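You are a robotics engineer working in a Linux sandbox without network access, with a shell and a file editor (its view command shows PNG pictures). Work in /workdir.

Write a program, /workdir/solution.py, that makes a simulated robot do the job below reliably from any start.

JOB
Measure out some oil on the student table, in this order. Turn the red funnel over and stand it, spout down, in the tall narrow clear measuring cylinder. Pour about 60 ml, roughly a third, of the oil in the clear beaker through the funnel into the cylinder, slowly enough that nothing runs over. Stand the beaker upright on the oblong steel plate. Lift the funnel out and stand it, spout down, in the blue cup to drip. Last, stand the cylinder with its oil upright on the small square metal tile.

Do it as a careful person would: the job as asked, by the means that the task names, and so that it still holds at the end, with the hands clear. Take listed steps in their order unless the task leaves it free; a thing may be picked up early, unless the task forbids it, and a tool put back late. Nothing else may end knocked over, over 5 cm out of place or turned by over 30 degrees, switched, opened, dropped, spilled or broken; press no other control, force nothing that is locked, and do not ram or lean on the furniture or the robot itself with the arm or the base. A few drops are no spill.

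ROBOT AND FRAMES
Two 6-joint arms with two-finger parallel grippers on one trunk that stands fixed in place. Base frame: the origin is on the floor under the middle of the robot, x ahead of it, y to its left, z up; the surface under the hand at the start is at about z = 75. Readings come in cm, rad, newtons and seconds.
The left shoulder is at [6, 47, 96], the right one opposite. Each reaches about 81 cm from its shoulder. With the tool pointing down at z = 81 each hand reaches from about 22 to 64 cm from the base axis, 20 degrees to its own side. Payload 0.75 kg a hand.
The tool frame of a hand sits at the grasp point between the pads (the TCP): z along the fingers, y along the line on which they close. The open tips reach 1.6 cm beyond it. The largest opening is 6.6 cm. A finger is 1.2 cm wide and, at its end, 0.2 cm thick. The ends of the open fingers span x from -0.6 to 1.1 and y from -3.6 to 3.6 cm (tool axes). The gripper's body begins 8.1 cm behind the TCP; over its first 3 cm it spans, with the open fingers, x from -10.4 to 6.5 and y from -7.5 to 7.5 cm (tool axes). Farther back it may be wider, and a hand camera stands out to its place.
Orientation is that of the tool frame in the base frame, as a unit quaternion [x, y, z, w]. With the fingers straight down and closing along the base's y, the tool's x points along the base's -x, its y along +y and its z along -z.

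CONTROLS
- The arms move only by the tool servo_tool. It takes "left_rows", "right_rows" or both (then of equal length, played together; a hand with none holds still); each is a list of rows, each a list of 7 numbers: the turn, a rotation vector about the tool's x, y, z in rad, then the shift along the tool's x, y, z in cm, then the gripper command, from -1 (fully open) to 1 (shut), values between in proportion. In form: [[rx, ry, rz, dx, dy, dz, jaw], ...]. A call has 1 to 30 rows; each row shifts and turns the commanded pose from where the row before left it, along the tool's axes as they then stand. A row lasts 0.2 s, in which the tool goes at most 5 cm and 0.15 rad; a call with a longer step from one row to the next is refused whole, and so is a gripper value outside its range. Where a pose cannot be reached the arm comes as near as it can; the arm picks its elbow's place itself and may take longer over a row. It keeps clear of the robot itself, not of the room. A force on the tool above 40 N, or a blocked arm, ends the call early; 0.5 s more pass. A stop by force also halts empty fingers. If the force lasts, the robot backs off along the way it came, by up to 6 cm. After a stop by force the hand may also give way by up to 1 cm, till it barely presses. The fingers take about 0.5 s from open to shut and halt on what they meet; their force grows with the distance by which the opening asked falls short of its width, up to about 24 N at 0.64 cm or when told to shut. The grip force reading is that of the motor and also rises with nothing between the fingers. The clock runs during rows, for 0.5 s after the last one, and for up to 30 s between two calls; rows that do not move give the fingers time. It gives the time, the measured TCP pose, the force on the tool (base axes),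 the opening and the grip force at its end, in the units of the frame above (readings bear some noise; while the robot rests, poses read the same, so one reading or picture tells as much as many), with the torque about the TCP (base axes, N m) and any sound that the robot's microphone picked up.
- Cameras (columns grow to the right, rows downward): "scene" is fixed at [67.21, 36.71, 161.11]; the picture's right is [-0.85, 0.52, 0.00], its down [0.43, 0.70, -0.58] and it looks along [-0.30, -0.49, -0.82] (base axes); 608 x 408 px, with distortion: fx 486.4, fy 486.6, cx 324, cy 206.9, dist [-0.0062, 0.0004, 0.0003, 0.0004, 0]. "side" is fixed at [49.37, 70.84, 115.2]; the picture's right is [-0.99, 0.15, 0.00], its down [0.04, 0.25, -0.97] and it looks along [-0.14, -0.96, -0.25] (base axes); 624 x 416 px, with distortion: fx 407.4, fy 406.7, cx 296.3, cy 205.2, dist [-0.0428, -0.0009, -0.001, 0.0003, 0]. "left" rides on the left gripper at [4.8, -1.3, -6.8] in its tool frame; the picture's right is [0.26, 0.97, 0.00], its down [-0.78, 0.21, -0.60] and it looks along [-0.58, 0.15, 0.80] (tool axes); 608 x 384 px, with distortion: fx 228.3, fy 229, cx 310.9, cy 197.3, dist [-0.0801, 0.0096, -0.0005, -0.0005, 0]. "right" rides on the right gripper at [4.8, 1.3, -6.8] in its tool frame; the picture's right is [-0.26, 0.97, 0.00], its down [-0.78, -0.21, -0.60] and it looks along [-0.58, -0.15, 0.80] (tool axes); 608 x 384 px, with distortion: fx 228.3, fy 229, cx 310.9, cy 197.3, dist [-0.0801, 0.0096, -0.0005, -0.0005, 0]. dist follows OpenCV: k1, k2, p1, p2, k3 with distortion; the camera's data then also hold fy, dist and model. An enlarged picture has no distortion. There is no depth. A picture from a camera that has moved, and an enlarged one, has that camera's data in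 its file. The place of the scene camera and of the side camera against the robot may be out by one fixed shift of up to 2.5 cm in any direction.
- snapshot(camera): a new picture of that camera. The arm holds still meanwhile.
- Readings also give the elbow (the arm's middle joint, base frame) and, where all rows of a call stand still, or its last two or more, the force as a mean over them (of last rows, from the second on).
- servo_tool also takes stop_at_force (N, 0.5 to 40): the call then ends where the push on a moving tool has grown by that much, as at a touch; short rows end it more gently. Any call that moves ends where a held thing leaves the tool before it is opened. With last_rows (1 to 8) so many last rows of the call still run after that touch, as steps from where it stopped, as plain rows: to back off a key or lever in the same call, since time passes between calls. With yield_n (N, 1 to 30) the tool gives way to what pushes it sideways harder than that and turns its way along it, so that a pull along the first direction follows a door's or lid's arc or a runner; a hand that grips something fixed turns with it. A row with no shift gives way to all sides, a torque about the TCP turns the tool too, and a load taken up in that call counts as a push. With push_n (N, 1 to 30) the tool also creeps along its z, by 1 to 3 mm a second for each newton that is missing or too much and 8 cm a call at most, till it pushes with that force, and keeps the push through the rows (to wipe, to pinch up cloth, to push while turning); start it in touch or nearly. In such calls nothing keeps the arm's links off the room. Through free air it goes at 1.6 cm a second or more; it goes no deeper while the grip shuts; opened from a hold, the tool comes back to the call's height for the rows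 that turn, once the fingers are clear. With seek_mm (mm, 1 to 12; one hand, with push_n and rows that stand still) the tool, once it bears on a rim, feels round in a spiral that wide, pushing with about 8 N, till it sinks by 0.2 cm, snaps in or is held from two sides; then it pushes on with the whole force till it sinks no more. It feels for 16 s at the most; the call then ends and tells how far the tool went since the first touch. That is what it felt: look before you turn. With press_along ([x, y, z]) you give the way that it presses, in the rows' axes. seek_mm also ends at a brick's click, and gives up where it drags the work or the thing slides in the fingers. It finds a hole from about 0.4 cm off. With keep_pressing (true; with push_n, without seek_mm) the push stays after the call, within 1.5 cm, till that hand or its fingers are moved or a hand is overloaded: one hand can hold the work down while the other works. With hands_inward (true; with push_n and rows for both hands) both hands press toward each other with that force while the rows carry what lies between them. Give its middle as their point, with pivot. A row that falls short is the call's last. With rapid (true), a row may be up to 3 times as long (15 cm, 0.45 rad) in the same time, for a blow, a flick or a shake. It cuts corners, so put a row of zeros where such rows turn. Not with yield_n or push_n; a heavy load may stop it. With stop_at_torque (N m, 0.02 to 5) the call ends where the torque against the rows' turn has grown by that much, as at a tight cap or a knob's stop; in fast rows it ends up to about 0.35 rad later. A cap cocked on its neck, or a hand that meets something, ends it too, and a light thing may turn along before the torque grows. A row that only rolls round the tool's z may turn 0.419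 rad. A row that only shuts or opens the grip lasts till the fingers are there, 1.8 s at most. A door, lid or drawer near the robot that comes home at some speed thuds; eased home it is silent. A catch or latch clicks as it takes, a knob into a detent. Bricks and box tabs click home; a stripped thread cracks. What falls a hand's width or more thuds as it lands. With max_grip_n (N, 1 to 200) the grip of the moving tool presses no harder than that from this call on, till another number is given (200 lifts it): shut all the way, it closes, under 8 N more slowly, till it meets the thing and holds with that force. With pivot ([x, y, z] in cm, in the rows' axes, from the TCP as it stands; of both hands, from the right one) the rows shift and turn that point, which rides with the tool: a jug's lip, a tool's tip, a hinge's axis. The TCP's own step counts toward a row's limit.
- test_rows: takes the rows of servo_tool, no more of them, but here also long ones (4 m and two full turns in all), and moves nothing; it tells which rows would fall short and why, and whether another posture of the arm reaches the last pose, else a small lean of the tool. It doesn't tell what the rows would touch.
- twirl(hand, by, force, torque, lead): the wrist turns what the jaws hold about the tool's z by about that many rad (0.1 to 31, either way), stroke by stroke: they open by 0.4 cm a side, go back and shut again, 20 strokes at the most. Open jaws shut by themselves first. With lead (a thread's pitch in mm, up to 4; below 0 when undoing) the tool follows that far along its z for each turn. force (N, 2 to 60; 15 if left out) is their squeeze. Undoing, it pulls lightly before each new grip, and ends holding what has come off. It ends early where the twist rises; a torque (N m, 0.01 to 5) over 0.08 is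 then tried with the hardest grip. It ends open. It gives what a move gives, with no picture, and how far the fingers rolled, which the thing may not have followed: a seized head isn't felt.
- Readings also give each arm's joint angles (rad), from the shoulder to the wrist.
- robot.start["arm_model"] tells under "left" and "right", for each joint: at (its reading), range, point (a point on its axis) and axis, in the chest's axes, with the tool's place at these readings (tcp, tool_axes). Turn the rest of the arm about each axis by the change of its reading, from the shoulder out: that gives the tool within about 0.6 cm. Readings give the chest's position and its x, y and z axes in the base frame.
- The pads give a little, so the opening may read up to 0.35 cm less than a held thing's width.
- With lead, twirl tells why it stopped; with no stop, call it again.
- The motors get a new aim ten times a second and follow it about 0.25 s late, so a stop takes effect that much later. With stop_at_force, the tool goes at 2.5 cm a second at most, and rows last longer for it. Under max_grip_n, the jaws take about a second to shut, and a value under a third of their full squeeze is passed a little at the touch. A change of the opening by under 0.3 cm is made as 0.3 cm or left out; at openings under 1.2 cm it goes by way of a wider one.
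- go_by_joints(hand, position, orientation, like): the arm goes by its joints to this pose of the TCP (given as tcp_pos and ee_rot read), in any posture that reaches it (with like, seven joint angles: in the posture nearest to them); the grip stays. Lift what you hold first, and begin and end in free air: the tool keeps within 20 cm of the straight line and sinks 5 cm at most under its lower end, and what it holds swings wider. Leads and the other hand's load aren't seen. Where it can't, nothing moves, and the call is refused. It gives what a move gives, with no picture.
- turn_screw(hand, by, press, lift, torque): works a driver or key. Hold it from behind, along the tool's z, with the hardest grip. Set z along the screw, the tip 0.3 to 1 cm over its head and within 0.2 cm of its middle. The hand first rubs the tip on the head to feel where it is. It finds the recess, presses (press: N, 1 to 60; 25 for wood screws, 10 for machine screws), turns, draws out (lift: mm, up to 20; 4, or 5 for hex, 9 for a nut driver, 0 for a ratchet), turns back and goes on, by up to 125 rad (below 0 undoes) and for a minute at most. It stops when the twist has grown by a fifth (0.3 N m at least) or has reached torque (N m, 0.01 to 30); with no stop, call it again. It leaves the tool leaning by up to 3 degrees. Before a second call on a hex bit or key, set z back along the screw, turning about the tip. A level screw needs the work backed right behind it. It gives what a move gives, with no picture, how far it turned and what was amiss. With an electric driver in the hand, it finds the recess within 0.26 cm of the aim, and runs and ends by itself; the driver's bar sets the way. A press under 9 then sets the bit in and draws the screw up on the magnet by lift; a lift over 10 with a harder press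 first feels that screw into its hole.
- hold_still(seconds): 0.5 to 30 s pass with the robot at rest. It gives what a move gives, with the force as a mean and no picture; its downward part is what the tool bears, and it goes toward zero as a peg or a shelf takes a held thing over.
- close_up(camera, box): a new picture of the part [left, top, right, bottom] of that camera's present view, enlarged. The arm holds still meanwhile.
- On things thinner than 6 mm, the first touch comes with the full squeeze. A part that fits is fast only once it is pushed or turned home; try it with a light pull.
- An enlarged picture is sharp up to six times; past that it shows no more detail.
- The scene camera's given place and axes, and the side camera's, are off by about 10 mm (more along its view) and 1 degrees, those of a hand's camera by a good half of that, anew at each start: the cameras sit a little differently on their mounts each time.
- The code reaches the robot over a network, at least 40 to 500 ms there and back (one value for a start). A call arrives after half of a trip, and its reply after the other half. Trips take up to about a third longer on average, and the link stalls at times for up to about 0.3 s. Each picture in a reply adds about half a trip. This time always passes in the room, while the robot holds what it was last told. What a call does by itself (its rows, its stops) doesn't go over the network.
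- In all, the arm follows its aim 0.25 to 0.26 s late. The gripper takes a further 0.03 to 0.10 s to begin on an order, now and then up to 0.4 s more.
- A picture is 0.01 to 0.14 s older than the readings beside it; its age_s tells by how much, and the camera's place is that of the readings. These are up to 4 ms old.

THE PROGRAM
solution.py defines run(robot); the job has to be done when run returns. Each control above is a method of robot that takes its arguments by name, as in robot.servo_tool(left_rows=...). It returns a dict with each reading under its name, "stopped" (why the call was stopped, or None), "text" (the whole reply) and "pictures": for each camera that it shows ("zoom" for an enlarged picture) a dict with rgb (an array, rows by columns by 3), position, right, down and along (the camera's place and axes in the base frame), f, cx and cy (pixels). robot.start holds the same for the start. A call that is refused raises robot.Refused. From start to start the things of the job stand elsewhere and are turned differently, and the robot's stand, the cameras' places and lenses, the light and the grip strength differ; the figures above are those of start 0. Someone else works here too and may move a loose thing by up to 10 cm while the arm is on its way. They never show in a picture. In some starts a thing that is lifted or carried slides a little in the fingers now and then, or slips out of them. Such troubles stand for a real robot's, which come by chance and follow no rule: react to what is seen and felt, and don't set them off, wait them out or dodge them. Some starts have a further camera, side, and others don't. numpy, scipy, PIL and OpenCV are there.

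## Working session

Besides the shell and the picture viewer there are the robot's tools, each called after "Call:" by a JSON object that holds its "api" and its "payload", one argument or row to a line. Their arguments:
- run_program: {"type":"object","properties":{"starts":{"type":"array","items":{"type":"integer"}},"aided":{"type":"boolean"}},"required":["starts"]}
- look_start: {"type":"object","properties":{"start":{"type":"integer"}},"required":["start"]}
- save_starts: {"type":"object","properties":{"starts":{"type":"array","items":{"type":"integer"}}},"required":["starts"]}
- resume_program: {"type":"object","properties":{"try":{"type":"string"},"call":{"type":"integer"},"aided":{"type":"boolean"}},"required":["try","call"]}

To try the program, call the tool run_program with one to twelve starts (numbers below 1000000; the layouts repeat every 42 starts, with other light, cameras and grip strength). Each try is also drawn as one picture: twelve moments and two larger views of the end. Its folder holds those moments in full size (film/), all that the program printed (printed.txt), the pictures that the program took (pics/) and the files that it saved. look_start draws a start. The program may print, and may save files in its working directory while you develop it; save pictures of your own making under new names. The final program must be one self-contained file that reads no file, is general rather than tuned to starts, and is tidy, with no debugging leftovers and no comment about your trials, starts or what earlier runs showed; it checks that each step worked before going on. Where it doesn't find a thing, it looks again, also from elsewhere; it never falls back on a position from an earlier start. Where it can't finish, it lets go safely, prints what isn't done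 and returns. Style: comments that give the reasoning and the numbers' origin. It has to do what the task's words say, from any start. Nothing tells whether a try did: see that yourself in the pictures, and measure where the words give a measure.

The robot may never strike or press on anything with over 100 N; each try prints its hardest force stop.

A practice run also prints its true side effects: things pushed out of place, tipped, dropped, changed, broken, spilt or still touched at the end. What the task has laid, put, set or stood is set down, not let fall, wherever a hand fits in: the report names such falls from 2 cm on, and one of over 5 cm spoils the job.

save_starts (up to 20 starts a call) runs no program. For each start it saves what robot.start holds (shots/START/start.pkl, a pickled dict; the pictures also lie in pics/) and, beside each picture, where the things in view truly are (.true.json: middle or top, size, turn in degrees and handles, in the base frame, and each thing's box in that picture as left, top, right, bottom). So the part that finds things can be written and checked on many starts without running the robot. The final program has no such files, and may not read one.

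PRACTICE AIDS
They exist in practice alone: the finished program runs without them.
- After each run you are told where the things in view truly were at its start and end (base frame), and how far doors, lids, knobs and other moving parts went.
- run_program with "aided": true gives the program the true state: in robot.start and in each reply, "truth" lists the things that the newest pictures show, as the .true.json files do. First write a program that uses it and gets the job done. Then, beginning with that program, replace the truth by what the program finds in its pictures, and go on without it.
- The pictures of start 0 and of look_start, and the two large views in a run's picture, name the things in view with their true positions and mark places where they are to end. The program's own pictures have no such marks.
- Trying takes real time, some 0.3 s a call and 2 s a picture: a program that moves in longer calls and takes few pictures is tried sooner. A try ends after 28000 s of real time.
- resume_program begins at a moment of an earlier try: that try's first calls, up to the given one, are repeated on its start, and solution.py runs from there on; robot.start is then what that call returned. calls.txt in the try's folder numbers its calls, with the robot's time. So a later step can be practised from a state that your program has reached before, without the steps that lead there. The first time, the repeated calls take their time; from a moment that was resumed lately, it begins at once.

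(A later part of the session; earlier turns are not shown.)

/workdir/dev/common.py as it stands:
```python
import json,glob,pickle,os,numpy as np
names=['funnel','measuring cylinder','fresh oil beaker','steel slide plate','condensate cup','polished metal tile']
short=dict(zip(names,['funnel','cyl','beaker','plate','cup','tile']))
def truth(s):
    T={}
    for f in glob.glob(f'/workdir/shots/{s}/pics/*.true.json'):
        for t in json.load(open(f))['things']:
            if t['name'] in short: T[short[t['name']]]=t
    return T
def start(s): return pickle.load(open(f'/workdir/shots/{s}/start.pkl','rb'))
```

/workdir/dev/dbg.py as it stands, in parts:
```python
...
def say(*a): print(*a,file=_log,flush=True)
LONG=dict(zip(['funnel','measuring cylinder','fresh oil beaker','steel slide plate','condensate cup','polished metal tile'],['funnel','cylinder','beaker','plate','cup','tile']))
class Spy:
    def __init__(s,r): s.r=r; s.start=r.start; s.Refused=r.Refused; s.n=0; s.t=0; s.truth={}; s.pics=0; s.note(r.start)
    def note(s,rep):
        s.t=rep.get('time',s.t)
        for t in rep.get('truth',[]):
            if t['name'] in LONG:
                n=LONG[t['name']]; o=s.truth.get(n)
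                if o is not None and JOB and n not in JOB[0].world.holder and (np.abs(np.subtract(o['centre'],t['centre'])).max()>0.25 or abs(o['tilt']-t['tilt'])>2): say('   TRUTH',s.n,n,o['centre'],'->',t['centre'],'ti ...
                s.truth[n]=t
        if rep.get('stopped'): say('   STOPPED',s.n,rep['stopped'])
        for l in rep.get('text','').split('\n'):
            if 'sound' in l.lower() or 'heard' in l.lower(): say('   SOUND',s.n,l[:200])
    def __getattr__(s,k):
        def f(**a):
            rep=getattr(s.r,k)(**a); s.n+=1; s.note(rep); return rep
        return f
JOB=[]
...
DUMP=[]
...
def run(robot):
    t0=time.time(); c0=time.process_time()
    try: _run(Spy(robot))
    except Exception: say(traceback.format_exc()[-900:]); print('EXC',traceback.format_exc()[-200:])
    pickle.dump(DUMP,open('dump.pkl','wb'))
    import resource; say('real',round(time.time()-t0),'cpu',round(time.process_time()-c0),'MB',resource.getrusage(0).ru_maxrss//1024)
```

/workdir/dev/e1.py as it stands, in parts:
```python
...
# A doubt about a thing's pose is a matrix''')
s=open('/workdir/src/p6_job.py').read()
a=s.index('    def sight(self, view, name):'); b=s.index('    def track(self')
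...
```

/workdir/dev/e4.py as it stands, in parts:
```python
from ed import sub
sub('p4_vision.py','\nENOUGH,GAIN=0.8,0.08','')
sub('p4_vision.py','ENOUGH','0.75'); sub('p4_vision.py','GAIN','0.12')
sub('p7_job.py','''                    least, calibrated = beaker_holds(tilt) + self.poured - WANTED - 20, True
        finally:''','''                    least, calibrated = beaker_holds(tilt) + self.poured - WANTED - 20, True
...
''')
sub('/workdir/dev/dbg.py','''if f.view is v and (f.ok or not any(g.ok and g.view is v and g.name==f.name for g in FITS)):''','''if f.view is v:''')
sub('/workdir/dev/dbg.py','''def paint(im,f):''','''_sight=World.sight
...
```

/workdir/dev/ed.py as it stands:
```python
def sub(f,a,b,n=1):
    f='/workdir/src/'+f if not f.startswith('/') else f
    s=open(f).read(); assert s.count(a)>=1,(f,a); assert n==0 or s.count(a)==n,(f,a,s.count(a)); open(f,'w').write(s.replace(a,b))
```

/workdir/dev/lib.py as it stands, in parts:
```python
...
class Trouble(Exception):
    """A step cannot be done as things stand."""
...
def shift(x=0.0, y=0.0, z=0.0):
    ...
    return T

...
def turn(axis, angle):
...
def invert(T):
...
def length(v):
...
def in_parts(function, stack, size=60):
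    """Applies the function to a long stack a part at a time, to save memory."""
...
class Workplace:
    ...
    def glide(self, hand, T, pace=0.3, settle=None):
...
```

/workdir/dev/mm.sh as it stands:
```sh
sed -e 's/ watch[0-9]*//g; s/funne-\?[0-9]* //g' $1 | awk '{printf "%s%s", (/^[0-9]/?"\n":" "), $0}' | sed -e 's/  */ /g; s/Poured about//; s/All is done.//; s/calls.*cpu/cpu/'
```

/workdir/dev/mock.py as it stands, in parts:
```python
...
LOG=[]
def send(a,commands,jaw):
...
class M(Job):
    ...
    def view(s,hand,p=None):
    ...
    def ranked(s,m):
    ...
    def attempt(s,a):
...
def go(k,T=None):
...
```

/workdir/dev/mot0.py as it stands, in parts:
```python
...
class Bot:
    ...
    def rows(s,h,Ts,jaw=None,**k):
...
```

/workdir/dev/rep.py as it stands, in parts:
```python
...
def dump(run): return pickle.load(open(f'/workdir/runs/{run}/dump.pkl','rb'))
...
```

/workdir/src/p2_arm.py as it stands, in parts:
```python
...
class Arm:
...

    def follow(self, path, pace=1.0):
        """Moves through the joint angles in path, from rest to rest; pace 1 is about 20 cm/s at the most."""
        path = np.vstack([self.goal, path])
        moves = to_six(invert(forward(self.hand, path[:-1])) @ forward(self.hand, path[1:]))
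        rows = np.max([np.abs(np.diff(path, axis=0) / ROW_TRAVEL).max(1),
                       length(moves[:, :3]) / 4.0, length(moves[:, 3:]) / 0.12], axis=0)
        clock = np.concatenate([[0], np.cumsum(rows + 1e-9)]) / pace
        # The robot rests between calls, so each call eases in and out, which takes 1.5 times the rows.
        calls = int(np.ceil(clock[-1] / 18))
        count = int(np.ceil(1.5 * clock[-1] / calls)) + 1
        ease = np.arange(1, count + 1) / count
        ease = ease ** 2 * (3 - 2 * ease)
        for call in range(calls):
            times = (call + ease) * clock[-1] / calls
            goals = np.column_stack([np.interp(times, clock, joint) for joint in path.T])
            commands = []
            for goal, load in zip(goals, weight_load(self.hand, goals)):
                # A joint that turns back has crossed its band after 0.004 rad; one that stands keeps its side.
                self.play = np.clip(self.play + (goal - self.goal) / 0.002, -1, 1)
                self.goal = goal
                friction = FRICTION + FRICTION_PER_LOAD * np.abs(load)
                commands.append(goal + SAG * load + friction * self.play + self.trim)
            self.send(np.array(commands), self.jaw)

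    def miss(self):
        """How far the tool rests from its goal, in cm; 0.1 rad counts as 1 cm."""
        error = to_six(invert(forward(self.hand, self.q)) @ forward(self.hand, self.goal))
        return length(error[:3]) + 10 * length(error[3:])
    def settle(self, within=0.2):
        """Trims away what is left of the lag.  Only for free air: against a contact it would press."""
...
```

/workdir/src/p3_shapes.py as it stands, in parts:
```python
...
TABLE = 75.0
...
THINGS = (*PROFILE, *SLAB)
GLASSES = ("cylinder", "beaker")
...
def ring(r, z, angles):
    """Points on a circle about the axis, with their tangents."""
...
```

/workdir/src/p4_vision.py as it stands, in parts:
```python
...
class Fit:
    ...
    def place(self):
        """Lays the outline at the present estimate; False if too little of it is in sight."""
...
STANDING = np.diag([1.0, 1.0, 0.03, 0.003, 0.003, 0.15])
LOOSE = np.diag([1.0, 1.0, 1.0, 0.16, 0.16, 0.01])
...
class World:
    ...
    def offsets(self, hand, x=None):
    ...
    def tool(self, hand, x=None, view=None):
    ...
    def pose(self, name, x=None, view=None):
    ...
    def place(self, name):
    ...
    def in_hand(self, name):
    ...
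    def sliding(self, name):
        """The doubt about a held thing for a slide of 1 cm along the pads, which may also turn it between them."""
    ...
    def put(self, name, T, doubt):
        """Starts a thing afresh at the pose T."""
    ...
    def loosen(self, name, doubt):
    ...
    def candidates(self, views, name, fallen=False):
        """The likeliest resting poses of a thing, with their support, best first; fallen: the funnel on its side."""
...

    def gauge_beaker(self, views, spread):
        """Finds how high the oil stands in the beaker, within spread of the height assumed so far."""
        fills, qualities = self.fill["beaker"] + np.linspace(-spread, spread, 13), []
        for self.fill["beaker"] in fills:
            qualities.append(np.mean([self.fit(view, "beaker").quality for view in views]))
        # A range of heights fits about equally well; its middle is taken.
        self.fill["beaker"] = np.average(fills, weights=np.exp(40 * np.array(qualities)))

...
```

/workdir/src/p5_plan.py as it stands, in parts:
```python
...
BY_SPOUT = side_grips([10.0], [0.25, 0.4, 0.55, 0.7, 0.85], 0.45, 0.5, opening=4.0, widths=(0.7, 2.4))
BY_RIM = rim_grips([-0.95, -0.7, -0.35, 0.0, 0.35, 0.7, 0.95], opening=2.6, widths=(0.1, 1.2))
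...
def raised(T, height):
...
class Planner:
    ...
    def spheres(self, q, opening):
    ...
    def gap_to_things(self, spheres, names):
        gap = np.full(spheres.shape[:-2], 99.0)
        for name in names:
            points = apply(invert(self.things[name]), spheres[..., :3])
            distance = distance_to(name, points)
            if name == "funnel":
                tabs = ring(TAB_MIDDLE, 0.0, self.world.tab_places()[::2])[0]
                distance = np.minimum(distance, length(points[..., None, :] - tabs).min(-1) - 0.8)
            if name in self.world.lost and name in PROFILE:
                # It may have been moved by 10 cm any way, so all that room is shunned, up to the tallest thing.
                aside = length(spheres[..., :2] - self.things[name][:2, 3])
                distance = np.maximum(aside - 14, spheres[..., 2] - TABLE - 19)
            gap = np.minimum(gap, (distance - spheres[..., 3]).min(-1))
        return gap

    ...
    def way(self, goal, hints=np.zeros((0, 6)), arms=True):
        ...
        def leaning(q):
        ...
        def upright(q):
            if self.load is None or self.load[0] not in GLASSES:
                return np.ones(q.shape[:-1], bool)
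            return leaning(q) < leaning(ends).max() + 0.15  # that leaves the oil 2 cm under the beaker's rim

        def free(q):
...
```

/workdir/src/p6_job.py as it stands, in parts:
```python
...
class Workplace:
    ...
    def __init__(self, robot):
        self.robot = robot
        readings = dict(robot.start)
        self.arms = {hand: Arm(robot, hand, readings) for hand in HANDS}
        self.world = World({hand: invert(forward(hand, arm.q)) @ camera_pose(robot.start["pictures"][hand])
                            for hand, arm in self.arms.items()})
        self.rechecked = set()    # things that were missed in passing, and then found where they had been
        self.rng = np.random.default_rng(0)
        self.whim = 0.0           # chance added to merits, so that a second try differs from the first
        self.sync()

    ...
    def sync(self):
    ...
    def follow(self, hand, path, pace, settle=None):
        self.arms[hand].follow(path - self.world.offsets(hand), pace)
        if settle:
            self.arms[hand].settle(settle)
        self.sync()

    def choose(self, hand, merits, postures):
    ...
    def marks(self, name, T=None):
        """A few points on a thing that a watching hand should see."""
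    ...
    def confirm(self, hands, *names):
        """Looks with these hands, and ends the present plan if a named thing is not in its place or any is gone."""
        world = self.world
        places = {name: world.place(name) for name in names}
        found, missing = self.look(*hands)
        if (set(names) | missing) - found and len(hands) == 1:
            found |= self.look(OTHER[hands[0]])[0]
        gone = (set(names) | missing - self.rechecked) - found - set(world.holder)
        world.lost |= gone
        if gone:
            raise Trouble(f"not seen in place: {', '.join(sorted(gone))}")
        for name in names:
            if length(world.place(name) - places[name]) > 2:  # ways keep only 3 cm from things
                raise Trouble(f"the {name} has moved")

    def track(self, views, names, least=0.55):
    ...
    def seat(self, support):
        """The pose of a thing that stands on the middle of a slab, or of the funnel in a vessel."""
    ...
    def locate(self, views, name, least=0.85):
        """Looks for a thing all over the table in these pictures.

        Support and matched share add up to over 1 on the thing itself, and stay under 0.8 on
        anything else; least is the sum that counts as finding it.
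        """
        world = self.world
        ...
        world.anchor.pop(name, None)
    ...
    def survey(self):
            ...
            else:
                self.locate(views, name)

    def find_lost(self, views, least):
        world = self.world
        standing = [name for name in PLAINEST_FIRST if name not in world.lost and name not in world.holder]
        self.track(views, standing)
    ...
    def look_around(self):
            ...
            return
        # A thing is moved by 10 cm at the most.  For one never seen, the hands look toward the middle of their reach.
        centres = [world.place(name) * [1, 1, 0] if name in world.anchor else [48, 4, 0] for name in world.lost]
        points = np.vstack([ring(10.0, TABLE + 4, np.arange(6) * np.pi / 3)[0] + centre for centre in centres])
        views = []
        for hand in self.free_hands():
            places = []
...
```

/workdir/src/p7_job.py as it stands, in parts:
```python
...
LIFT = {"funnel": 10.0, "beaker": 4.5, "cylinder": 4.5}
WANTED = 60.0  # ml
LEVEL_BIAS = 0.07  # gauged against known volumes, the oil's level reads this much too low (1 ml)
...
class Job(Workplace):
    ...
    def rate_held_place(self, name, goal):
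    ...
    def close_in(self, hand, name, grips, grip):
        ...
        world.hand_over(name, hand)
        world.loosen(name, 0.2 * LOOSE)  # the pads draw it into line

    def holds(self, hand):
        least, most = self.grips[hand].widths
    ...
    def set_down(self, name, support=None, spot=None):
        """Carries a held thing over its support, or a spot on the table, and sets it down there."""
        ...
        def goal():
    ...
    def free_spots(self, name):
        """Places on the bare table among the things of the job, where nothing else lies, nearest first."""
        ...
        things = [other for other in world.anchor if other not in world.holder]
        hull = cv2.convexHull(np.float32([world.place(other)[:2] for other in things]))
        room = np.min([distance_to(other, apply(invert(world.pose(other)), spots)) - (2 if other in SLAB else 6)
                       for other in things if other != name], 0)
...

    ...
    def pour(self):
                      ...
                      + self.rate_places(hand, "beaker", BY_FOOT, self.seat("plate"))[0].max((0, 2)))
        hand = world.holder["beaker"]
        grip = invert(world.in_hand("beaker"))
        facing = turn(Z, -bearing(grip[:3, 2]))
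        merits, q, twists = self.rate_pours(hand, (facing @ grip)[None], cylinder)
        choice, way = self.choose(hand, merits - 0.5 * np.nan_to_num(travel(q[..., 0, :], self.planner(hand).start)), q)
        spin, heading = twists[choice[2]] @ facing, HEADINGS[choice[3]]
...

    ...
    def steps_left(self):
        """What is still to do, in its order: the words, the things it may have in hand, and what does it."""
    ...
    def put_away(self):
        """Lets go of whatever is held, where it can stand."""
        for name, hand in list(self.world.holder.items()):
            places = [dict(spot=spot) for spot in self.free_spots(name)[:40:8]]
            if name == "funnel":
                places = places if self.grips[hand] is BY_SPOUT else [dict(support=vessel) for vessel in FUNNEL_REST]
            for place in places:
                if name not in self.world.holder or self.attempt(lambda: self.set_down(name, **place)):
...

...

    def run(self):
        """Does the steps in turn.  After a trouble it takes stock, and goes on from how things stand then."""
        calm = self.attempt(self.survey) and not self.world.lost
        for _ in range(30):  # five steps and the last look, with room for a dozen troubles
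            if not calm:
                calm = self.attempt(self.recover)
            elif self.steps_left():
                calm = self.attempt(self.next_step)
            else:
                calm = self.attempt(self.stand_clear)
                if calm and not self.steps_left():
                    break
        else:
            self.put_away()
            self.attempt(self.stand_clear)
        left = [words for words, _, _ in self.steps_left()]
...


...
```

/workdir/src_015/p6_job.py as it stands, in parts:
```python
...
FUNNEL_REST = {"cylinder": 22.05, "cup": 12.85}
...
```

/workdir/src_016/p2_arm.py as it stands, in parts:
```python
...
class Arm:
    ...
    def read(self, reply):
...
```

```bash
cd /workdir; cp -r src src_026; cd dev; python3 - <<'E'
from ed import sub
# --- arm: feel
sub('p2_arm.py','''    def follow(self, path, pace=1.0):
        """Moves through the joint angles in path, from rest to rest; pace 1 is about 20 cm/s at the most."""
''','''    def follow(self, path, pace=1.0, check=None):
        """Moves through the joint angles in path, from rest to rest; pace 1 is about 20 cm/s at the most.

        With a check it goes about 8 cm at a time, and calls the check after each stretch.
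        """
''')
sub('p2_arm.py','''        calls = int(np.ceil(clock[-1] / 18))
''','''        calls = int(np.ceil(max(clock[-1] / 18, rows.sum() / 2 if check else 0)))
''')
sub('p2_arm.py','''            self.send(np.array(commands), self.jaw)

''','''            self.send(np.array(commands), self.jaw)
            if check:
                check()

''')
sub('p6_job.py','''        self.arms[hand].follow(path - self.world.offsets(hand), pace)
        if settle:
            self.arms[hand].settle(settle)
        self.sync()
''','''        world, arm = self.world, self.arms[hand]
        glass = next((name for name in GLASSES if world.holder.get(name) == hand), None)
        opening = arm.opening

        def feel():
            # The glasses taper, so the opening tells when one has slid by more than a centimetre or two.
            if abs(arm.opening - opening) > 0.08:
                world.lost.add(glass)
                raise Trouble(f"the {glass} has slid in the fingers")
        arm.follow(path - world.offsets(hand), pace, glass and feel)
        if settle:
            arm.settle(settle)
        self.sync()
''')
# --- confirm: a held thing that is plainly not where it was is lost too
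sub('p6_job.py','''        gone = (set(names) | missing - self.rechecked) - found - set(world.holder)
''','''        # A held glass is often hard to make out, so it has to be plainly absent to count as gone.
        gone = (set(names) - set(world.holder) | missing - self.rechecked) - found
''')
sub('p6_job.py','''        world = self.world
        last = world.pose(name) if name in world.anchor else None
        world.anchor.pop(name, None)
        known = [] if last is None else [last]
        if name == "funnel":
            known += [self.seat(vessel) for vessel in FUNNEL_REST if vessel in world.anchor]
        options = [(world.support(views, name, T[None], 1.0, 1.0)[0], T) for T in known] + world.candidates(views, name)
        if name == "funnel":
            options += world.candidates(views, name, fallen=True)

        def start_at(T):
            world.put(name, T, 0.5 * (LOOSE if name == "funnel" else STANDING))
''','''        world, hand = self.world, self.world.holder.get(name)
        last = world.pose(name) if name in world.anchor else None
        known = [] if last is None else [last]
        if hand:
            options = world.held_candidates([view for view in views if view.hand != hand], name)
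        else:
            world.anchor.pop(name, None)
            options = world.candidates(views, name)
            if name == "funnel":
                known += [self.seat(vessel) for vessel in FUNNEL_REST if vessel in world.anchor]
                options += world.candidates(views, name, fallen=True)
        options = [(world.support(views, name, T[None], 1.0, 1.0)[0], T) for T in known] + options

        def start_at(T):
            if hand:
                world.put(name, invert(world.tool(hand)) @ T, 0.2 * LOOSE)
                world.holder[name] = hand
                world.loosen(name, 0.5 * world.sliding(name))
            else:
                world.put(name, T, 0.5 * (LOOSE if name == "funnel" else STANDING))
''')
sub('p6_job.py','"""Looks for a thing all over the table in these pictures.','"""Looks for a thing in these pictures, all over the table or, if it is held, all along the fingers.')
sub('p4_vision.py','''    def gauge_beaker(self''','''    def held_candidates(self, views, name):
        """The same for a held thing that has slipped, and that the pads have caught again, swung about them."""
        # It can drop by up to 7 cm before it is out of the fingers.
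        x, z, swing, drop = np.random.default_rng(0).uniform([-1.2, -1.2, -0.8, -1], [1.2, 1.2, 0.8, 7], (8000, 4)).T
        poses = self.tool(self.holder[name]) @ shift(x, 0, z) @ turn(Y, swing) @ self.in_hand(name) @ shift(z=-drop)
        support = in_parts(lambda part: self.support(views, name, part, 1.5, 0.6), poses, 1000)
        found = []
        for _ in range(4):
            best = support.argmax()
            found.append((self.support(views, name, poses[best, None], 1.0, 1.0)[0], poses[best]))
            support[np.hypot(drop - drop[best], 6 * (swing - swing[best])) < 1.5] = -1
        return found

    def gauge_beaker(self''')
sub('p6_job.py','''        # A thing is moved by 10 cm at the most.  For one never seen, the hands look toward the middle of their reach.
        centres = [world.place(name) * [1, 1, 0] if name in world.anchor else [48, 4, 0] for name in world.lost]
        points = np.vstack([ring(10.0, TABLE + 4, np.arange(6) * np.pi / 3)[0] + centre for centre in centres])
        views = []
''','''
        def whereabouts(name):
            if name in world.holder:
                return self.marks(name, raised(world.pose(name), -3))
            # A thing is moved by 10 cm at the most.  For one never seen, the hands look at the middle of their reach.
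            centre = world.place(name) * [1, 1, 0] if name in world.anchor else [48, 4, 0]
            return ring(10.0, TABLE + 4, np.arange(6) * np.pi / 3)[0] + centre
        points, views = np.vstack([whereabouts(name) for name in sorted(world.lost)]), []
''')
sub('p5_plan.py','''                distance = np.maximum(aside - 14, spheres[..., 2] - TABLE - 19)
''','''                distance = np.minimum(distance, np.maximum(aside - 14, spheres[..., 2] - TABLE - 19))
''')
sub('p5_plan.py','''            return leaning(q) < leaning(ends).max() + 0.15  # that leaves the oil 2 cm under the beaker's rim
''','''            return leaning(q) < max(leaning(ends).max() + 0.05, 0.2)  # 0.2 raises the oil by 0.6 cm on one side
''')
# --- job
sub('p7_job.py','''        hand = world.holder["beaker"]
        grip = invert(world.in_hand("beaker"))
''','''        hand = world.holder["beaker"]
        grip = invert(world.in_hand("beaker"))
        if grip[2, 3] > 4.5:  # it has slid: a finger that near the lip would get into the stream
            return self.put_away()
''')
sub('p7_job.py','''        hull = cv2.convexHull(np.float32([world.place(other)[:2] for other in things]))
''','''        hull = cv2.convexHull(np.float32(self.first_places + [world.place(other) for other in things])[:, :2].copy())
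''')
sub('p6_job.py','''        self.rng = np.random.default_rng(0)
''','''        self.first_places = []    # where the things stood at first
        self.rng = np.random.default_rng(0)
''')
sub('p6_job.py','''            else:
                self.locate(views, name)

''','''            else:
                self.locate(views, name)
        self.first_places = [world.place(name) for name in THINGS if name not in world.lost]

''')
sub('p7_job.py','''            places = [dict(spot=spot) for spot in self.free_spots(name)[:40:8]]
            if name == "funnel":
                places = places if self.grips[hand] is BY_SPOUT else [dict(support=vessel) for vessel in FUNNEL_REST]
''','''            if self.grips[hand] is BY_RIM:
                places = [dict(support=vessel) for vessel in FUNNEL_REST]
            else:
                spots = self.free_spots(name)[::2]
                merits = np.array([self.rate_held_place(name, spot)[0].max() for spot in spots])
                merits -= 0.2 * length(spots[:, :3, 3] - self.world.place(name))
                places = [dict(spot=spots[index]) for index in self.ranked(merits)[:16:4]]
                places += [dict(support=slab) for glass, slab in STANDS_ON.items() if glass == name]
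''')
sub('p7_job.py','''WANTED = 60.0''','''STANDS_ON = {"beaker": "plate", "cylinder": "tile"}
WANTED = 60.0''')
sub('p7_job.py','''    def run(self):
        """Does the steps in turn.  After a trouble it takes stock, and goes on from how things stand then."""
        calm = self.attempt(self.survey) and not self.world.lost
        for _ in range(30):  # five steps and the last look, with room for a dozen troubles
            if not calm:
                calm = self.attempt(self.recover)
            elif self.steps_left():
                calm = self.attempt(self.next_step)
            else:
                calm = self.attempt(self.stand_clear)
                if calm and not self.steps_left():
                    break
        else:
            self.put_away()
''','''    def take_stock(self):
        """Tells whether, within four tries, all things were found again after a trouble."""
        for self.whim in (0.0, 0.5, 1.0, 1.5):
            if self.attempt(self.recover):
                return True
        return False

    def work(self):
        """Does the steps in turn, after a trouble from how things stand then; tells whether it got through."""
        calm = self.attempt(self.survey) and not self.world.lost
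        for _ in range(20):  # five steps and the last look, with room for over a dozen troubles
            if not (calm or self.take_stock()):
                break
            if self.steps_left():
                calm = self.attempt(self.next_step)
            else:
                calm = self.attempt(self.stand_clear)
                if calm and not self.steps_left():
                    return True
        return False

    def run(self):
        if not self.work():
            self.whim = 0.0
            self.put_away()
''')
# dbg: log the opening while a glass is held
sub('/workdir/dev/dbg.py','''        if rep.get('stopped')''','''        if JOB and 'left_gripper_width' in rep:
            for n in GLASSES:
                h=JOB[0].world.holder.get(n)
                if h: WIDTHS.setdefault(n,[]).append((s.n,rep[h+'_gripper_width']))
        if rep.get('stopped')''')
sub('/workdir/dev/dbg.py','class Spy:','WIDTHS={}\nclass Spy:')
sub('/workdir/dev/dbg.py',"    pickle.dump(DUMP","    for n,w in WIDTHS.items(): say('WIDTHS',n,' '.join(f'{k}:{x}' for i,(k,x) in enumerate(w) if i==0 or x!=w[i-1][1]))\n    pickle.dump(DUMP")
E
cd /workdir; bash dev/build.sh dbg.py; sed -n '/def put_away/,/def attempt/p' src/p7_job.py; cd dev; timeout 500 python3 mock.py 3 > m1.txt 2>&1; bash mm.sh m1.txt | cut -c1-600
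```

```text
    def put_away(self):
        """Lets go of whatever is held, where it can stand."""
        for name, hand in list(self.world.holder.items()):
            if self.grips[hand] is BY_RIM:
                places = [dict(support=vessel) for vessel in FUNNEL_REST]
            else:
                spots = self.free_spots(name)[::2]
                merits = np.array([self.rate_held_place(name, spot)[0].max() for spot in spots])
                merits -= 0.2 * length(spots[:, :3, 3] - self.world.place(name))
                places = [dict(spot=spots[index]) for index in self.ranked(merits)[:16:4]]
                places += [dict(support=slab) for glass, slab in STANDS_ON.items() if glass == name]
            for place in places:
                if name not in self.world.holder or self.attempt(lambda: self.set_down(name, **place)):
                    break

    def attempt(self, action):

3  59 ml.  |cyl pick-1 R set_d-1 |fun pick-1 R pass_-2 set_d-1 |bea pick-11 L pour-4 dose:l set_d-4 <gene-1 |fun pick-4 R set_d-3 |cyl pick-1 L set_d-0 arms 5.88 room 0.20 body 1.66 table 1.35 lean -3.57 elbow 0.76 cpu 5 MB 107
```

```bash
cd /workdir/dev; python3 - <<'E'
from ed import sub
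s=open('/workdir/src/p7_job.py').read()
a=s.index('    def put_away(self):'); b=s.index('    def attempt(self, action):')
s=s[:a]+'''    def put_away(self):
        """Lets go of whatever is held, at the handiest place where it can stand."""
        world = self.world
        for name, hand in list(world.holder.items()):
            if self.grips[hand] is BY_RIM:
                goals = [(vessel, self.seat(vessel)) for vessel in FUNNEL_REST if vessel not in world.lost]
            else:
                goals = [(None, spot) for spot in self.free_spots(name)[::2]]
            choices = self.ranked(np.array([self.rate_held_place(name, goal)[0].max()
                                            - 0.2 * length(goal[:3, 3] - world.place(name)) for _, goal in goals]))
            if not choices:
                raise Trouble(f"no place to put the {name} down")
            self.set_down(name, *goals[choices[0][0]])

'''+s[b:]
open('/workdir/src/p7_job.py','w').write(s)
sub('p7_job.py','STANDS_ON = {"beaker": "plate", "cylinder": "tile"}\n','')
sub('p7_job.py','''    def take_stock(self):
        """Tells whether, within four tries, all things were found again after a trouble."""
        for self.whim in (0.0, 0.5, 1.0, 1.5):
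            if self.attempt(self.recover):
                return True
        return False
''','''    def insist(self, action):
        """Tells whether the action went through within four tries, each a little different."""
        for self.whim in (0.0, 0.6, 1.2, 1.8):
            if self.attempt(action):
                return True
        return False
''')
sub('p7_job.py','self.take_stock()','self.insist(self.recover)')
sub('p7_job.py','''            self.whim = 0.0
            self.put_away()
            self.attempt(self.stand_clear)
''','''            self.insist(self.put_away)
            self.insist(self.stand_clear)
''')
sub('p7_job.py','''        world.loosen(name, 0.2 * LOOSE)  # the pads draw it into line
''','''        world.loosen(name, 0.2 * LOOSE)  # the pads draw it into line
        self.rechecked.discard(name)
''')
E
cd /workdir; bash dev/build.sh dbg.py; sed -n 20,200p dev/mock.py | cut -c1-220
```

```text
        J.worst['body']=min(J.worst['body'],p.gap_to_things(sp[...,10:,:],list(p.things)).min())
        J.worst['table']=min(J.worst['table'],(sp[...,2]-sp[...,3]).min()-TABLE)
        if p.load and p.load[0] in GLASSES and not J.dosing: J.worst['lean']=min(J.worst['lean'],-np.degrees(np.arccos((p.tool(commands)@p.load[1])[:,2,2].min().clip(-1,1))))
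        J.worst['elbow']=min(J.worst['elbow'],commands[:,2].min())
    a.command=commands[-1].copy(); a.jaw=jaw; a.readings[a.hand+'_joint angles']=np.insert(a.command,2,0)
    a.readings[a.hand+'_gripper_width']=(1-jaw)/2*6.6 if jaw<0.99 else np.mean(J.grips[a.hand].widths)
def jump(a,q): a.readings[a.hand+'_joint angles']=np.insert(q,2,0); a.goal=a.q; a.command=a.q
World.gauge_beaker=World.sight=lambda *a:None
Arm.send=send; Arm.jump=jump
class M(Job):
    dosing=False
    def survey(s):
        for h,a in s.arms.items(): a.jump(overlook(h,*OVERLOOKS[-1]))
        s.sync()
        for n,t in s.T.items():
            n={'cyl':'cylinder'}.get(n,n); T=shift(t['centre'][0],t['centre'][1],75)@turn(Z,np.radians(t['yaw']))
            if n=='funnel': T=T@shift(x=-1.0)
            s.world.put(n,T,0.1*STANDING)
        s.world.tab_votes[0]=5; s.world.lost=set()
    def look(s,*h): s.robot.pics+=len(h); return set(THINGS),set()
    def view(s,hand,p=None):
        v=View(hand,s.robot.start['pictures'][hand],dict(s.world.q),s.openings(),s.world.mounts[hand]); v.creep=np.eye(4); return v
    def dose(s,hand,*a):
        s.dosing=True; s.maxt=0; LOG.append('dose:'+hand[0]); Job.dose(s,hand,*a); s.dosing=False
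    def ranked(s,m):
        r=Job.ranked(s,m); f=sys._getframe(1).f_code.co_name; f=sys._getframe(2).f_code.co_name if f=='choose' else f if f!='pick' else '<listcomp>'
        if r and f!='<listcomp>': LOG.append(f'{f[:5]}{m[r[0]]:.0f}')
        return r
    def pick(s,n,g,o): LOG.append('|'+n[:3]); Job.pick(s,n,g,o); LOG.append(s.world.holder[n][0].upper())
    def attempt(s,a):
        try: a(); return True
        except Trouble as t: LOG.append(f'\n      TROUBLE {t} @{[f.name for f in traceback.extract_tb(sys.exc_info()[2])][2:]}'); return False
def level(*a):
    J=CUR[0]; J.maxt=max(J.maxt,np.arccos(J.world.pose('beaker')[2,2].clip(-1,1)))
    return np.interp(max(J.true_oil-beaker_holds(J.maxt),0),volumes('cylinder'),LEVELS)-LEVEL_BIAS
lib.oil_level=level
CUR=[None]
def go(k,T=None):
    r=Robot(start(k)); J=M(r); r.job=J; CUR[0]=J; J.T=T or truth(k); J.true_oil=135; J.worst=dict(arms=99,room=9,body=99,table=99,lean=0,elbow=9)
    if len(J.T)<6: print(k,'incomplete truth',list(J.T)); return
    LOG.clear(); t0=time.time(); print(k,end=' ')
    try: J.run()
    except Exception: print(traceback.format_exc()[-800:])
    print('   ',' '.join(LOG),'\n    ',' '.join(f'{a} {b:.2f}' for a,b in J.worst.items()),f'calls {r.calls} pics {r.pics} t {r.t:.0f} cpu {time.time()-t0:.0f} MB',resource.getrusage(0).ru_maxrss//1024,flush=True)
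if __name__=='__main__':
    for k in map(int,sys.argv[1:]): go(k)
```

```bash
cd /workdir/dev; sed -i "s/s.world.tab_votes\[0\]=5; s.world.lost=set()/s.world.tab_votes[0]=5; s.world.lost=set(); s.first_places=[s.world.place(n) for n in THINGS]/" mock.py; cat > m3.py <<'E'
import mock,sys
from mock import *
_p=M.pick
def pick(s,n,g,o):
    _p(s,n,g,o)
    if n=='beaker' and not hasattr(s,'slid'):
        s.slid=1; w=s.world; h=w.holder[n]; r=np.random.default_rng(int(w.place(n)[0]*100))
        s.glide(h,raised(s.tool(h),3)); sw=r.uniform(-0.6,0.6)
        w.anchor[n]=turn(Y,sw)@w.in_hand(n)@shift(z=-r.uniform(3,5.5)); LOG.append(f'SLID{sw:.1f}')
M.pick=pick
for k in map(int,sys.argv[1:]): go(k)
E
(timeout 570 python3 m3.py $(seq 0 20) > m1.txt 2>&1 & timeout 570 python3 m3.py $(seq 21 41) > o1.txt 2>&1; wait); cat m1.txt o1.txt > o2.txt; bash mm.sh o2.txt | sed -e 's/.*SLID/SLID/; s/dose.*arms/arms/' | cut -c1-330; grep -c "All is done" o2.txt
```

```text
SLID-0.0 put_a-1 set_d-0 |bea pick-11 L pour-4 arms 6.78 room 0.25 body 1.66 table 1.35 lean -9.40 elbow 0.92 cpu 5 MB 106
SLID-0.3 put_a-2 set_d-1 |bea pick-11 L pour-4 arms 6.78 room 0.26 body 1.37 table 1.35 lean -14.95 elbow 0.86 cpu 4 MB 109
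SLID-0.3 put_a-1 set_d-0 |bea pick-12 L pour-5 arms 4.09 room 0.26 body 1.66 table 1.35 lean -18.13 elbow 0.90 cpu 4 MB 110
SLID-0.5 put_a-2 set_d-1 |bea pick-11 L pour-4 arms 5.88 room 0.20 body 1.66 table 1.35 lean -29.45 elbow 0.76 cpu 6 MB 113
SLID-0.5 put_a-1 set_d-0 |bea pick-12 L pour-5 arms 6.78 room 0.25 body 1.66 table 1.35 lean -25.28 elbow 0.87 cpu 5 MB 116
SLID0.4 put_a-3 set_d-2 |bea pick-11 L pour-4 arms 6.83 room 0.20 body 1.32 table 1.35 lean -20.85 elbow 1.01 cpu 7 MB 118
SLID-0.6 put_a-1 set_d-0 |bea pick-11 L pour-4 arms 4.22 room 0.02 body 1.66 table 1.35 lean -31.16 elbow 0.90 cpu 5 MB 121
SLID0.6 TROUBLE no place to put the beaker down @['pour', 'put_away'] TROUBLE no place to put the beaker down @['pour', 'put_away'] TROUBLE no place to put the beaker down @['pour', 'put_away'] TROUBLE no place to put the beaker down @['put_away'] TROUBLE no place to put the beaker down @['pour', 'put_away'] TROUBLE no place to 
SLID-0.0 put_a-2 set_d-1 |bea pick-12 L pour-5 arms 6.80 room 0.28 body 1.36 table 0.64 lean -9.17 elbow 0.93 cpu 5 MB 121
SLID-0.3 put_a-2 set_d-0 |bea pick-11 L pour-3 arms 7.17 room 0.17 body 1.25 table 1.26 lean -14.36 elbow 0.95 cpu 5 MB 121
SLID-0.4 put_a-2 set_d-1 |bea pick-11 L pour-4 arms 6.82 room 0.25 body 1.36 table 1.26 lean -20.23 elbow 0.86 cpu 4 MB 124
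SLID-0.3 put_a-2 set_d-1 |bea pick-15 L pour-6 arms 8.04 room 0.26 body 1.03 table 0.64 lean -15.74 elbow 0.79 cpu 4 MB 127
SLID-0.6 put_a-2 set_d-1 |bea pick-12 L pour-4 arms 5.72 room 0.14 body 1.66 table 1.35 lean -33.55 elbow 0.77 cpu 5 MB 130
SLID-0.1 put_a-1 set_d-0 |bea pick-11 L pour-4 arms 6.58 room 0.00 body 1.40 table 1.26 lean -10.86 elbow 1.10 cpu 5 MB 133
SLID0.2 put_a-1 set_d-1 |bea pick-11 L pour-3 arms 6.89 room 0.18 body 1.36 table 1.26 lean -11.84 elbow 0.87 cpu 4 MB 136
SLID0.2 put_a-1 set_d-0 |bea pick-13 L pour-3 arms 6.83 room 0.08 body 1.18 table 1.35 lean -13.62 elbow 0.95 cpu 6 MB 136
SLID0.3 put_a-4 set_d-3 |bea pick-13 L pour-5 arms 7.12 room 0.08 body 1.66 table 1.08 lean -18.11 elbow 0.81 cpu 5 MB 136
SLID-0.3 put_a-2 set_d-1 |bea pick-11 L pour-4 arms 6.78 room 0.21 body 1.66 table 1.35 lean -14.01 elbow 0.93 cpu 5 MB 136
SLID-0.4 put_a-2 set_d-1 |bea pick-13 L pour-6 arms 6.88 room 0.24 body 1.40 table 1.26 lean -22.58 elbow 0.78 cpu 4 MB 136
SLID0.3 put_a-2 set_d-1 |bea pick-13 L pour-5 arms 6.81 room 0.26 body 1.40 table 1.26 lean -18.39 elbow 1.05 cpu 3 MB 136
SLID-0.6 put_a-1 set_d-0 |bea pick-12 L pour-5 arms 6.79 room 0.24 body 1.66 table 1.35 lean -32.75 elbow 0.85 cpu 4 MB 136
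SLID0.2 put_a-2 set_d-1 |bea pick-12 L pour-4 arms 6.78 room 0.22 body 1.40 table 1.26 lean -9.38 elbow 1.10 cpu 6 MB 106
SLID-0.2 put_a-1 set_d-0 |bea pick-11 L pour-4 arms 6.80 room 0.22 body 1.66 table 1.35 lean -10.93 elbow 1.08 cpu 5 MB 109
SLID0.4 put_a-2 set_d-1 |bea pick-12 L pour-5 arms 5.92 room 0.09 body 1.65 table 1.35 lean -20.20 elbow 1.01 cpu 8 MB 112
SLID-0.6 put_a-2 set_d-1 |bea pick-11 L pour-4 arms 6.82 room 0.25 body 1.66 table 1.35 lean -32.49 elbow 1.07 cpu 6 MB 112
SLID0.1 put_a-1 set_d-0 |bea pick-11 L pour-4 arms 7.55 room 0.24 body 1.66 table 1.35 lean -6.61 elbow 0.90 cpu 7 MB 113
SLID0.6 TROUBLE no place to put the beaker down @['pour', 'put_away'] TROUBLE no place to put the beaker down @['pour', 'put_away'] TROUBLE no place to put the beaker down @['pour', 'put_away'] TROUBLE no place to put the beaker down @['put_away'] TROUBLE no place to put the beaker down @['pour', 'put_away'] TROUBLE no place to 
SLID-0.2 put_a-1 set_d-1 |bea pick-13 L pour-5 arms 7.46 room 0.18 body 1.40 table 1.26 lean -10.07 elbow 0.87 cpu 4 MB 119
SLID0.4 put_a-3 set_d-2 |bea pick-11 L pour-4 arms 6.79 room 0.19 body 1.66 table 1.35 lean -23.65 elbow 0.77 cpu 4 MB 119
SLID0.5 TROUBLE no place to put the beaker down @['pour', 'put_away'] TROUBLE no place to put the beaker down @['pour', 'put_away'] TROUBLE no place to put the beaker down @['pour', 'put_away'] TROUBLE no place to put the beaker down @['put_away'] TROUBLE no place to put the beaker down @['pour', 'put_away'] TROUBLE no place to 
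SLID0.1 put_a-1 set_d-0 |bea pick-11 L pour-4 arms 6.85 room 0.25 body 1.40 table 1.26 lean -10.78 elbow 0.87 cpu 4 MB 119
SLID0.1 put_a-1 set_d-0 |bea pick-12 L pour-4 arms 6.82 room 0.14 body 1.66 table 1.35 lean -9.45 elbow 0.96 cpu 4 MB 122
SLID0.5 put_a-6 set_d-5 |bea pick-12 L pour-5 arms 7.20 room 0.23 body 1.62 table 0.62 lean -26.71 elbow 0.85 cpu 4 MB 124
SLID-0.5 put_a-2 set_d-1 |bea pick-11 L pour-4 arms 7.57 room 0.09 body 1.66 table 1.35 lean -26.21 elbow 0.88 cpu 4 MB 127
SLID0.2 put_a-1 set_d-0 |bea pick-12 L pour-5 arms 7.75 room 0.19 body 1.66 table 1.35 lean -8.63 elbow 0.84 cpu 5 MB 130
SLID-0.1 put_a-1 set_d-1 |bea pick-11 L pour-3 arms 7.29 room 0.23 body 1.66 table 1.35 lean -7.68 elbow 0.82 cpu 5 MB 133
SLID-0.3 put_a-2 set_d-1 |bea pick-12 L pour-5 arms 5.30 room 0.11 body 1.66 table 1.35 lean -17.78 elbow 0.88 cpu 5 MB 136
SLID0.2 put_a-1 set_d-0 |bea pick-11 L pour-4 arms 6.92 room 0.33 body 1.66 table 1.35 lean -11.52 elbow 0.85 cpu 4 MB 139
SLID0.2 put_a-2 set_d-1 |bea pick-10 L pour-4 arms 6.19 room 0.18 body 1.66 table 1.35 lean -10.48 elbow 0.99 cpu 6 MB 139
SLID-0.1 put_a-2 set_d-0 |bea pick-11 L pour-4 arms 6.82 room 0.12 body 1.40 table 1.26 lean -8.24 elbow 0.77 cpu 4 MB 139
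SLID-0.6 put_a-6 set_d-1 |bea pick-12 L pour-4 arms 6.83 room 0.26 body 1.40 table 1.26 lean -31.86 elbow 0.89 cpu 6 MB 139
SLID0.4 put_a-2 set_d-2 |bea pick-12 L pour-5 arms 7.56 room 0.27 body 1.66 table 1.35 lean -22.04 elbow 0.95 cpu 4 MB 139
39
```

Call:
{"api": "run_program", "payload": {
  "starts": [502,371,268,504],
  "aided": true
}}

```text
start 502: the program ran to its end; ended at 508 s after 265 calls; force stops 0; side effects: none; picture: runs/031_start502/film.png
truly, at the start (base frame, cm): funnel middle [35.6, -12.4, 81.2], turned 134.0 degrees; measuring cylinder middle [48.5, 8.6, 83.5], turned -74.0 degrees; fresh oil beaker middle [46.6, 17.9, 79.5], turned 102.0 degrees; steel slide plate middle [59.9, 19.9, 75.6], turned 16.0 degrees; condensate cup middle [52.0, -12.5, 79.5], turned 142.0 degrees; polished metal tile middle [31.6, 9.2, 75.4], turned -92.0 degrees; index card middle [33.0, 42.0, 75.1], turned -86.0 degrees
truly, at the end (base frame, cm): funnel middle [53.0, -12.1, 82.0], turned 12.0 degrees; measuring cylinder middle [31.9, 9.0, 84.4], turned -86.0 degrees; valve stand middle [769.3, -223.5, 115.4], turned -90.0 degrees; fresh oil beaker middle [60.2, 19.6, 80.7], turned 47.0 degrees; steel slide plate middle [59.9, 19.9, 75.6], turned 16.0 degrees; condensate cup middle [52.0, -12.4, 79.5], turned 142.0 degrees; polished metal tile middle [31.6, 9.2, 75.4], turned -92.0 degrees; index card middle [33.0, 42.0, 75.1], turned -86.0 degrees; index card middle [50.0, 40.0, 75.1], turned -96.0 degrees
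Poured about 63 ml. All is done.

start 371: the program ran to its end; ended at 511 s after 250 calls; force stops 0; side effects: none; picture: runs/031_start371/film.png
truly, at the start (base frame, cm): funnel middle [37.5, -18.4, 81.2], turned 173.0 degrees; measuring cylinder middle [43.7, 2.8, 83.5], turned -37.0 degrees; fresh oil beaker middle [27.8, 11.8, 79.5], turned 144.0 degrees; steel slide plate middle [52.4, 16.3, 75.6], turned -25.0 degrees; condensate cup middle [61.8, 0.4, 79.5], turned 51.0 degrees; polished metal tile middle [28.7, -1.0, 75.4], turned 108.0 degrees
truly, at the end (base frame, cm): funnel middle [61.1, 1.3, 82.0], turned 136.0 degrees; measuring cylinder middle [29.2, -1.1, 84.4], turned -64.0 degrees; valve stand middle [769.2, -223.7, 115.4], turned -90.0 degrees; fresh oil beaker middle [52.7, 15.6, 80.7], turned -158.0 degrees; steel slide plate middle [52.4, 16.3, 75.6], turned -25.0 degrees; condensate cup middle [61.8, 0.5, 79.5], turned 53.0 degrees; polished metal tile middle [28.7, -1.0, 75.4], turned 108.0 degrees; index card middle [33.0, 42.0, 75.1], turned -86.0 degrees; index card middle [50.0, 40.0, 75.1], turned -96.0 degrees
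Poured about 57 ml. All is done.

start 268: the program ran to its end; ended at 696 s after 317 calls; force stops 0; side effects: none; picture: runs/031_start268/film.png
truly, at the start (base frame, cm): funnel middle [42.9, -23.9, 81.2], turned 14.0 degrees; measuring cylinder middle [62.3, -8.4, 83.5], turned -168.0 degrees; fresh oil beaker middle [53.5, 9.0, 79.5], turned -92.0 degrees; steel slide plate middle [69.2, 17.7, 75.6], turned 114.0 degrees; condensate cup middle [73.7, -18.5, 79.5], turned 61.0 degrees; polished metal tile middle [41.9, -7.4, 75.4], turned 56.0 degrees
truly, at the end (base frame, cm): funnel middle [74.7, -18.5, 82.0], turned 7.0 degrees; measuring cylinder middle [42.0, -6.9, 84.4], turned -141.0 degrees; valve stand middle [784.2, -223.7, 115.4], turned -90.0 degrees; fresh oil beaker middle [69.5, 17.5, 80.7], turned -23.0 degrees; steel slide plate middle [69.2, 17.7, 75.6], turned 114.0 degrees; condensate cup middle [73.8, -18.5, 79.5], turned 62.0 degrees; polished metal tile middle [41.9, -7.4, 75.4], turned 56.0 degrees; index card middle [48.0, 42.0, 75.1], turned -86.0 degrees
Trouble: the left arm was stopped (it fell short)
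Poured about 62 ml. All is done.

start 504: the program ran to its end; ended at 643 s after 311 calls; force stops 0; side effects: none; picture: runs/031_start504/film.png
truly, at the start (base frame, cm): funnel middle [41.0, -24.0, 81.2], turned 149.0 degrees; measuring cylinder middle [51.8, -8.1, 83.5], turned 113.0 degrees; fresh oil beaker middle [28.2, 14.8, 79.5], turned 87.0 degrees; steel slide plate middle [56.7, 12.1, 75.6], turned 120.0 degrees; condensate cup middle [58.2, -18.3, 79.5], turned 118.0 degrees; polished metal tile middle [38.2, -4.7, 75.4], turned 95.0 degrees
truly, at the end (base frame, cm): funnel middle [57.4, -18.7, 82.0], turned -157.0 degrees; measuring cylinder middle [38.3, -5.2, 84.4], turned 123.0 degrees; valve stand middle [769.2, -218.7, 115.4], turned -90.0 degrees; fresh oil beaker middle [57.2, 11.4, 80.7], turned 167.0 degrees; steel slide plate middle [56.7, 12.1, 75.6], turned 120.0 degrees; condensate cup middle [58.2, -18.3, 79.5], turned 118.0 degrees; polished metal tile middle [38.2, -4.7, 75.4], turned 95.0 degrees; index card middle [33.0, 47.0, 75.1], turned -86.0 degrees; exercise sheet middle [40.0, -51.0, 75.0], its own corners [[23.8, -42.7, 75.0], [26.7, -63.5, 75.0], [56.2, -59.3, 75.0], [53.2, -38.5, 75.0]], 100% lying open; index card middle [50.0, 45.0, 75.1], turned -96.0 degrees
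Trouble: not seen in place: cup
Poured about 61 ml. All is done.
```

```bash
cd /workdir; grep -h "WIDTHS" runs/031_*/log.txt | cut -c1-900; for s in 502 371 268 504; do echo == $s; grep  "err  bea.*tilt\|TRUTH\|TROUBLE" runs/031_start$s/log.txt | cut -c1-130 | head -20; done
```

```text
WIDTHS cylinder 27:4.87 44:6.57 289:4.77 308:6.57
WIDTHS beaker 121:6.23 129:6.2 222:6.6
WIDTHS beaker 95:6.24 162:6.59
WIDTHS cylinder 225:4.72 242:6.59
WIDTHS beaker 93:6.32 114:6.26 153:6.22 167:6.6
WIDTHS cylinder 236:4.9 257:6.6
WIDTHS cylinder 29:4.78 47:6.6 262:4.66 302:6.6
WIDTHS beaker 129:6.29 156:6.27 196:6.6
== 502
   err  bea [ 0.5   0.07 -0.08] tilt 0/1 z79.1
   err  bea [0.61 0.43 0.24] tilt 6/6 z95.1
   err  bea [0.45 0.39 0.05] tilt 1/2 z98.5
   err  bea [0.44 0.34 0.14] tilt 2/2 z95.4
   err  bea [ 0.4   0.34 -0.04] tilt 3/2 z80.5
   err  bea [ 0.32  0.25 -0.11] tilt 1/1 z77.8
== 371
   err  bea [ 0.78  0.48 -0.28] tilt 1/0 z79.1
   err  bea [ 0.86  0.74 -0.21] tilt 3/2 z96.0
   err  bea [ 0.61  0.85 -0.12] tilt 1/0 z99.5
   err  bea [ 0.5   0.8  -0.09] tilt 1/1 z95.8
   err  bea [ 0.58  0.44 -0.23] tilt 3/1 z80.8
   err  bea [ 0.5   0.46 -0.22] tilt 1/4 z77.8
== 268
   err  bea [ 0.79 -0.19  0.01] tilt 1/1 z79.1
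   err  bea [ 0.87 -0.3  -0.04] tilt 6/7 z97.3
   err  bea [ 0.92 -0.2   0.23] tilt 1/4 z97.1
   TRUTH 142 funnel [45.5, 1.1, 91.2] -> [46.3, 1.0, 91.4] tilt 172 yaw 81.0 79.0
   TRUTH 142 cylinder [45.1, 0.3, 83.5] -> [45.4, 0.1, 83.6] tilt 2 yaw -142.0 -141.0
   TRUTH 143 funnel [46.3, 1.0, 91.4] -> [45.7, 1.3, 91.4] tilt 170 yaw 79.0 78.0
[145] TROUBLE the left arm was stopped (it fell short) ['next_step', 'pour', 'dose', 'glide', 'follow', 'settle', 'follow', 'send'
   err  bea [ 0.9  -0.3   0.14] tilt 3/4 z96.4
   err  bea [ 0.76 -0.22 -0.03] tilt 3/4 z96.4
   err  bea [0.33 0.08 0.03] tilt 4/4 z98.3
   err  bea [ 0.63 -0.36 -0.  ] tilt 6/5 z92.4
   err  bea [ 0.76 -0.61  0.1 ] tilt 3/6 z80.5
   err  bea [ 0.87 -0.43  0.04] tilt 1/2 z77.8
== 504
   TRUTH 67 funnel [41.0, -24.0, 81.2] -> [41.0, -23.7, 81.3] tilt 0 yaw 149.0 149.0
   TRUTH 127 beaker [28.2, 14.8, 79.5] -> [27.9, 14.9, 79.5] tilt 0 yaw 87.0 84.0
   err  bea [ 0.52  0.39 -0.05] tilt 1/0 z79.2
   err  bea [ 0.56  0.51 -0.08] tilt 5/5 z97.5
   err  bea [ 0.32  0.54 -0.06] tilt 1/1 z98.9
   err  bea [0.29 0.28 0.18] tilt 1/2 z95.5
   err  bea [ 0.2   0.16 -0.08] tilt 2/1 z80.8
   err  bea [0.24 0.2  0.02] tilt 1/2 z77.6
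[271] TROUBLE not seen in place: cup ['next_step', 'move', 'set_down', 'check_hold', 'confirm']
```

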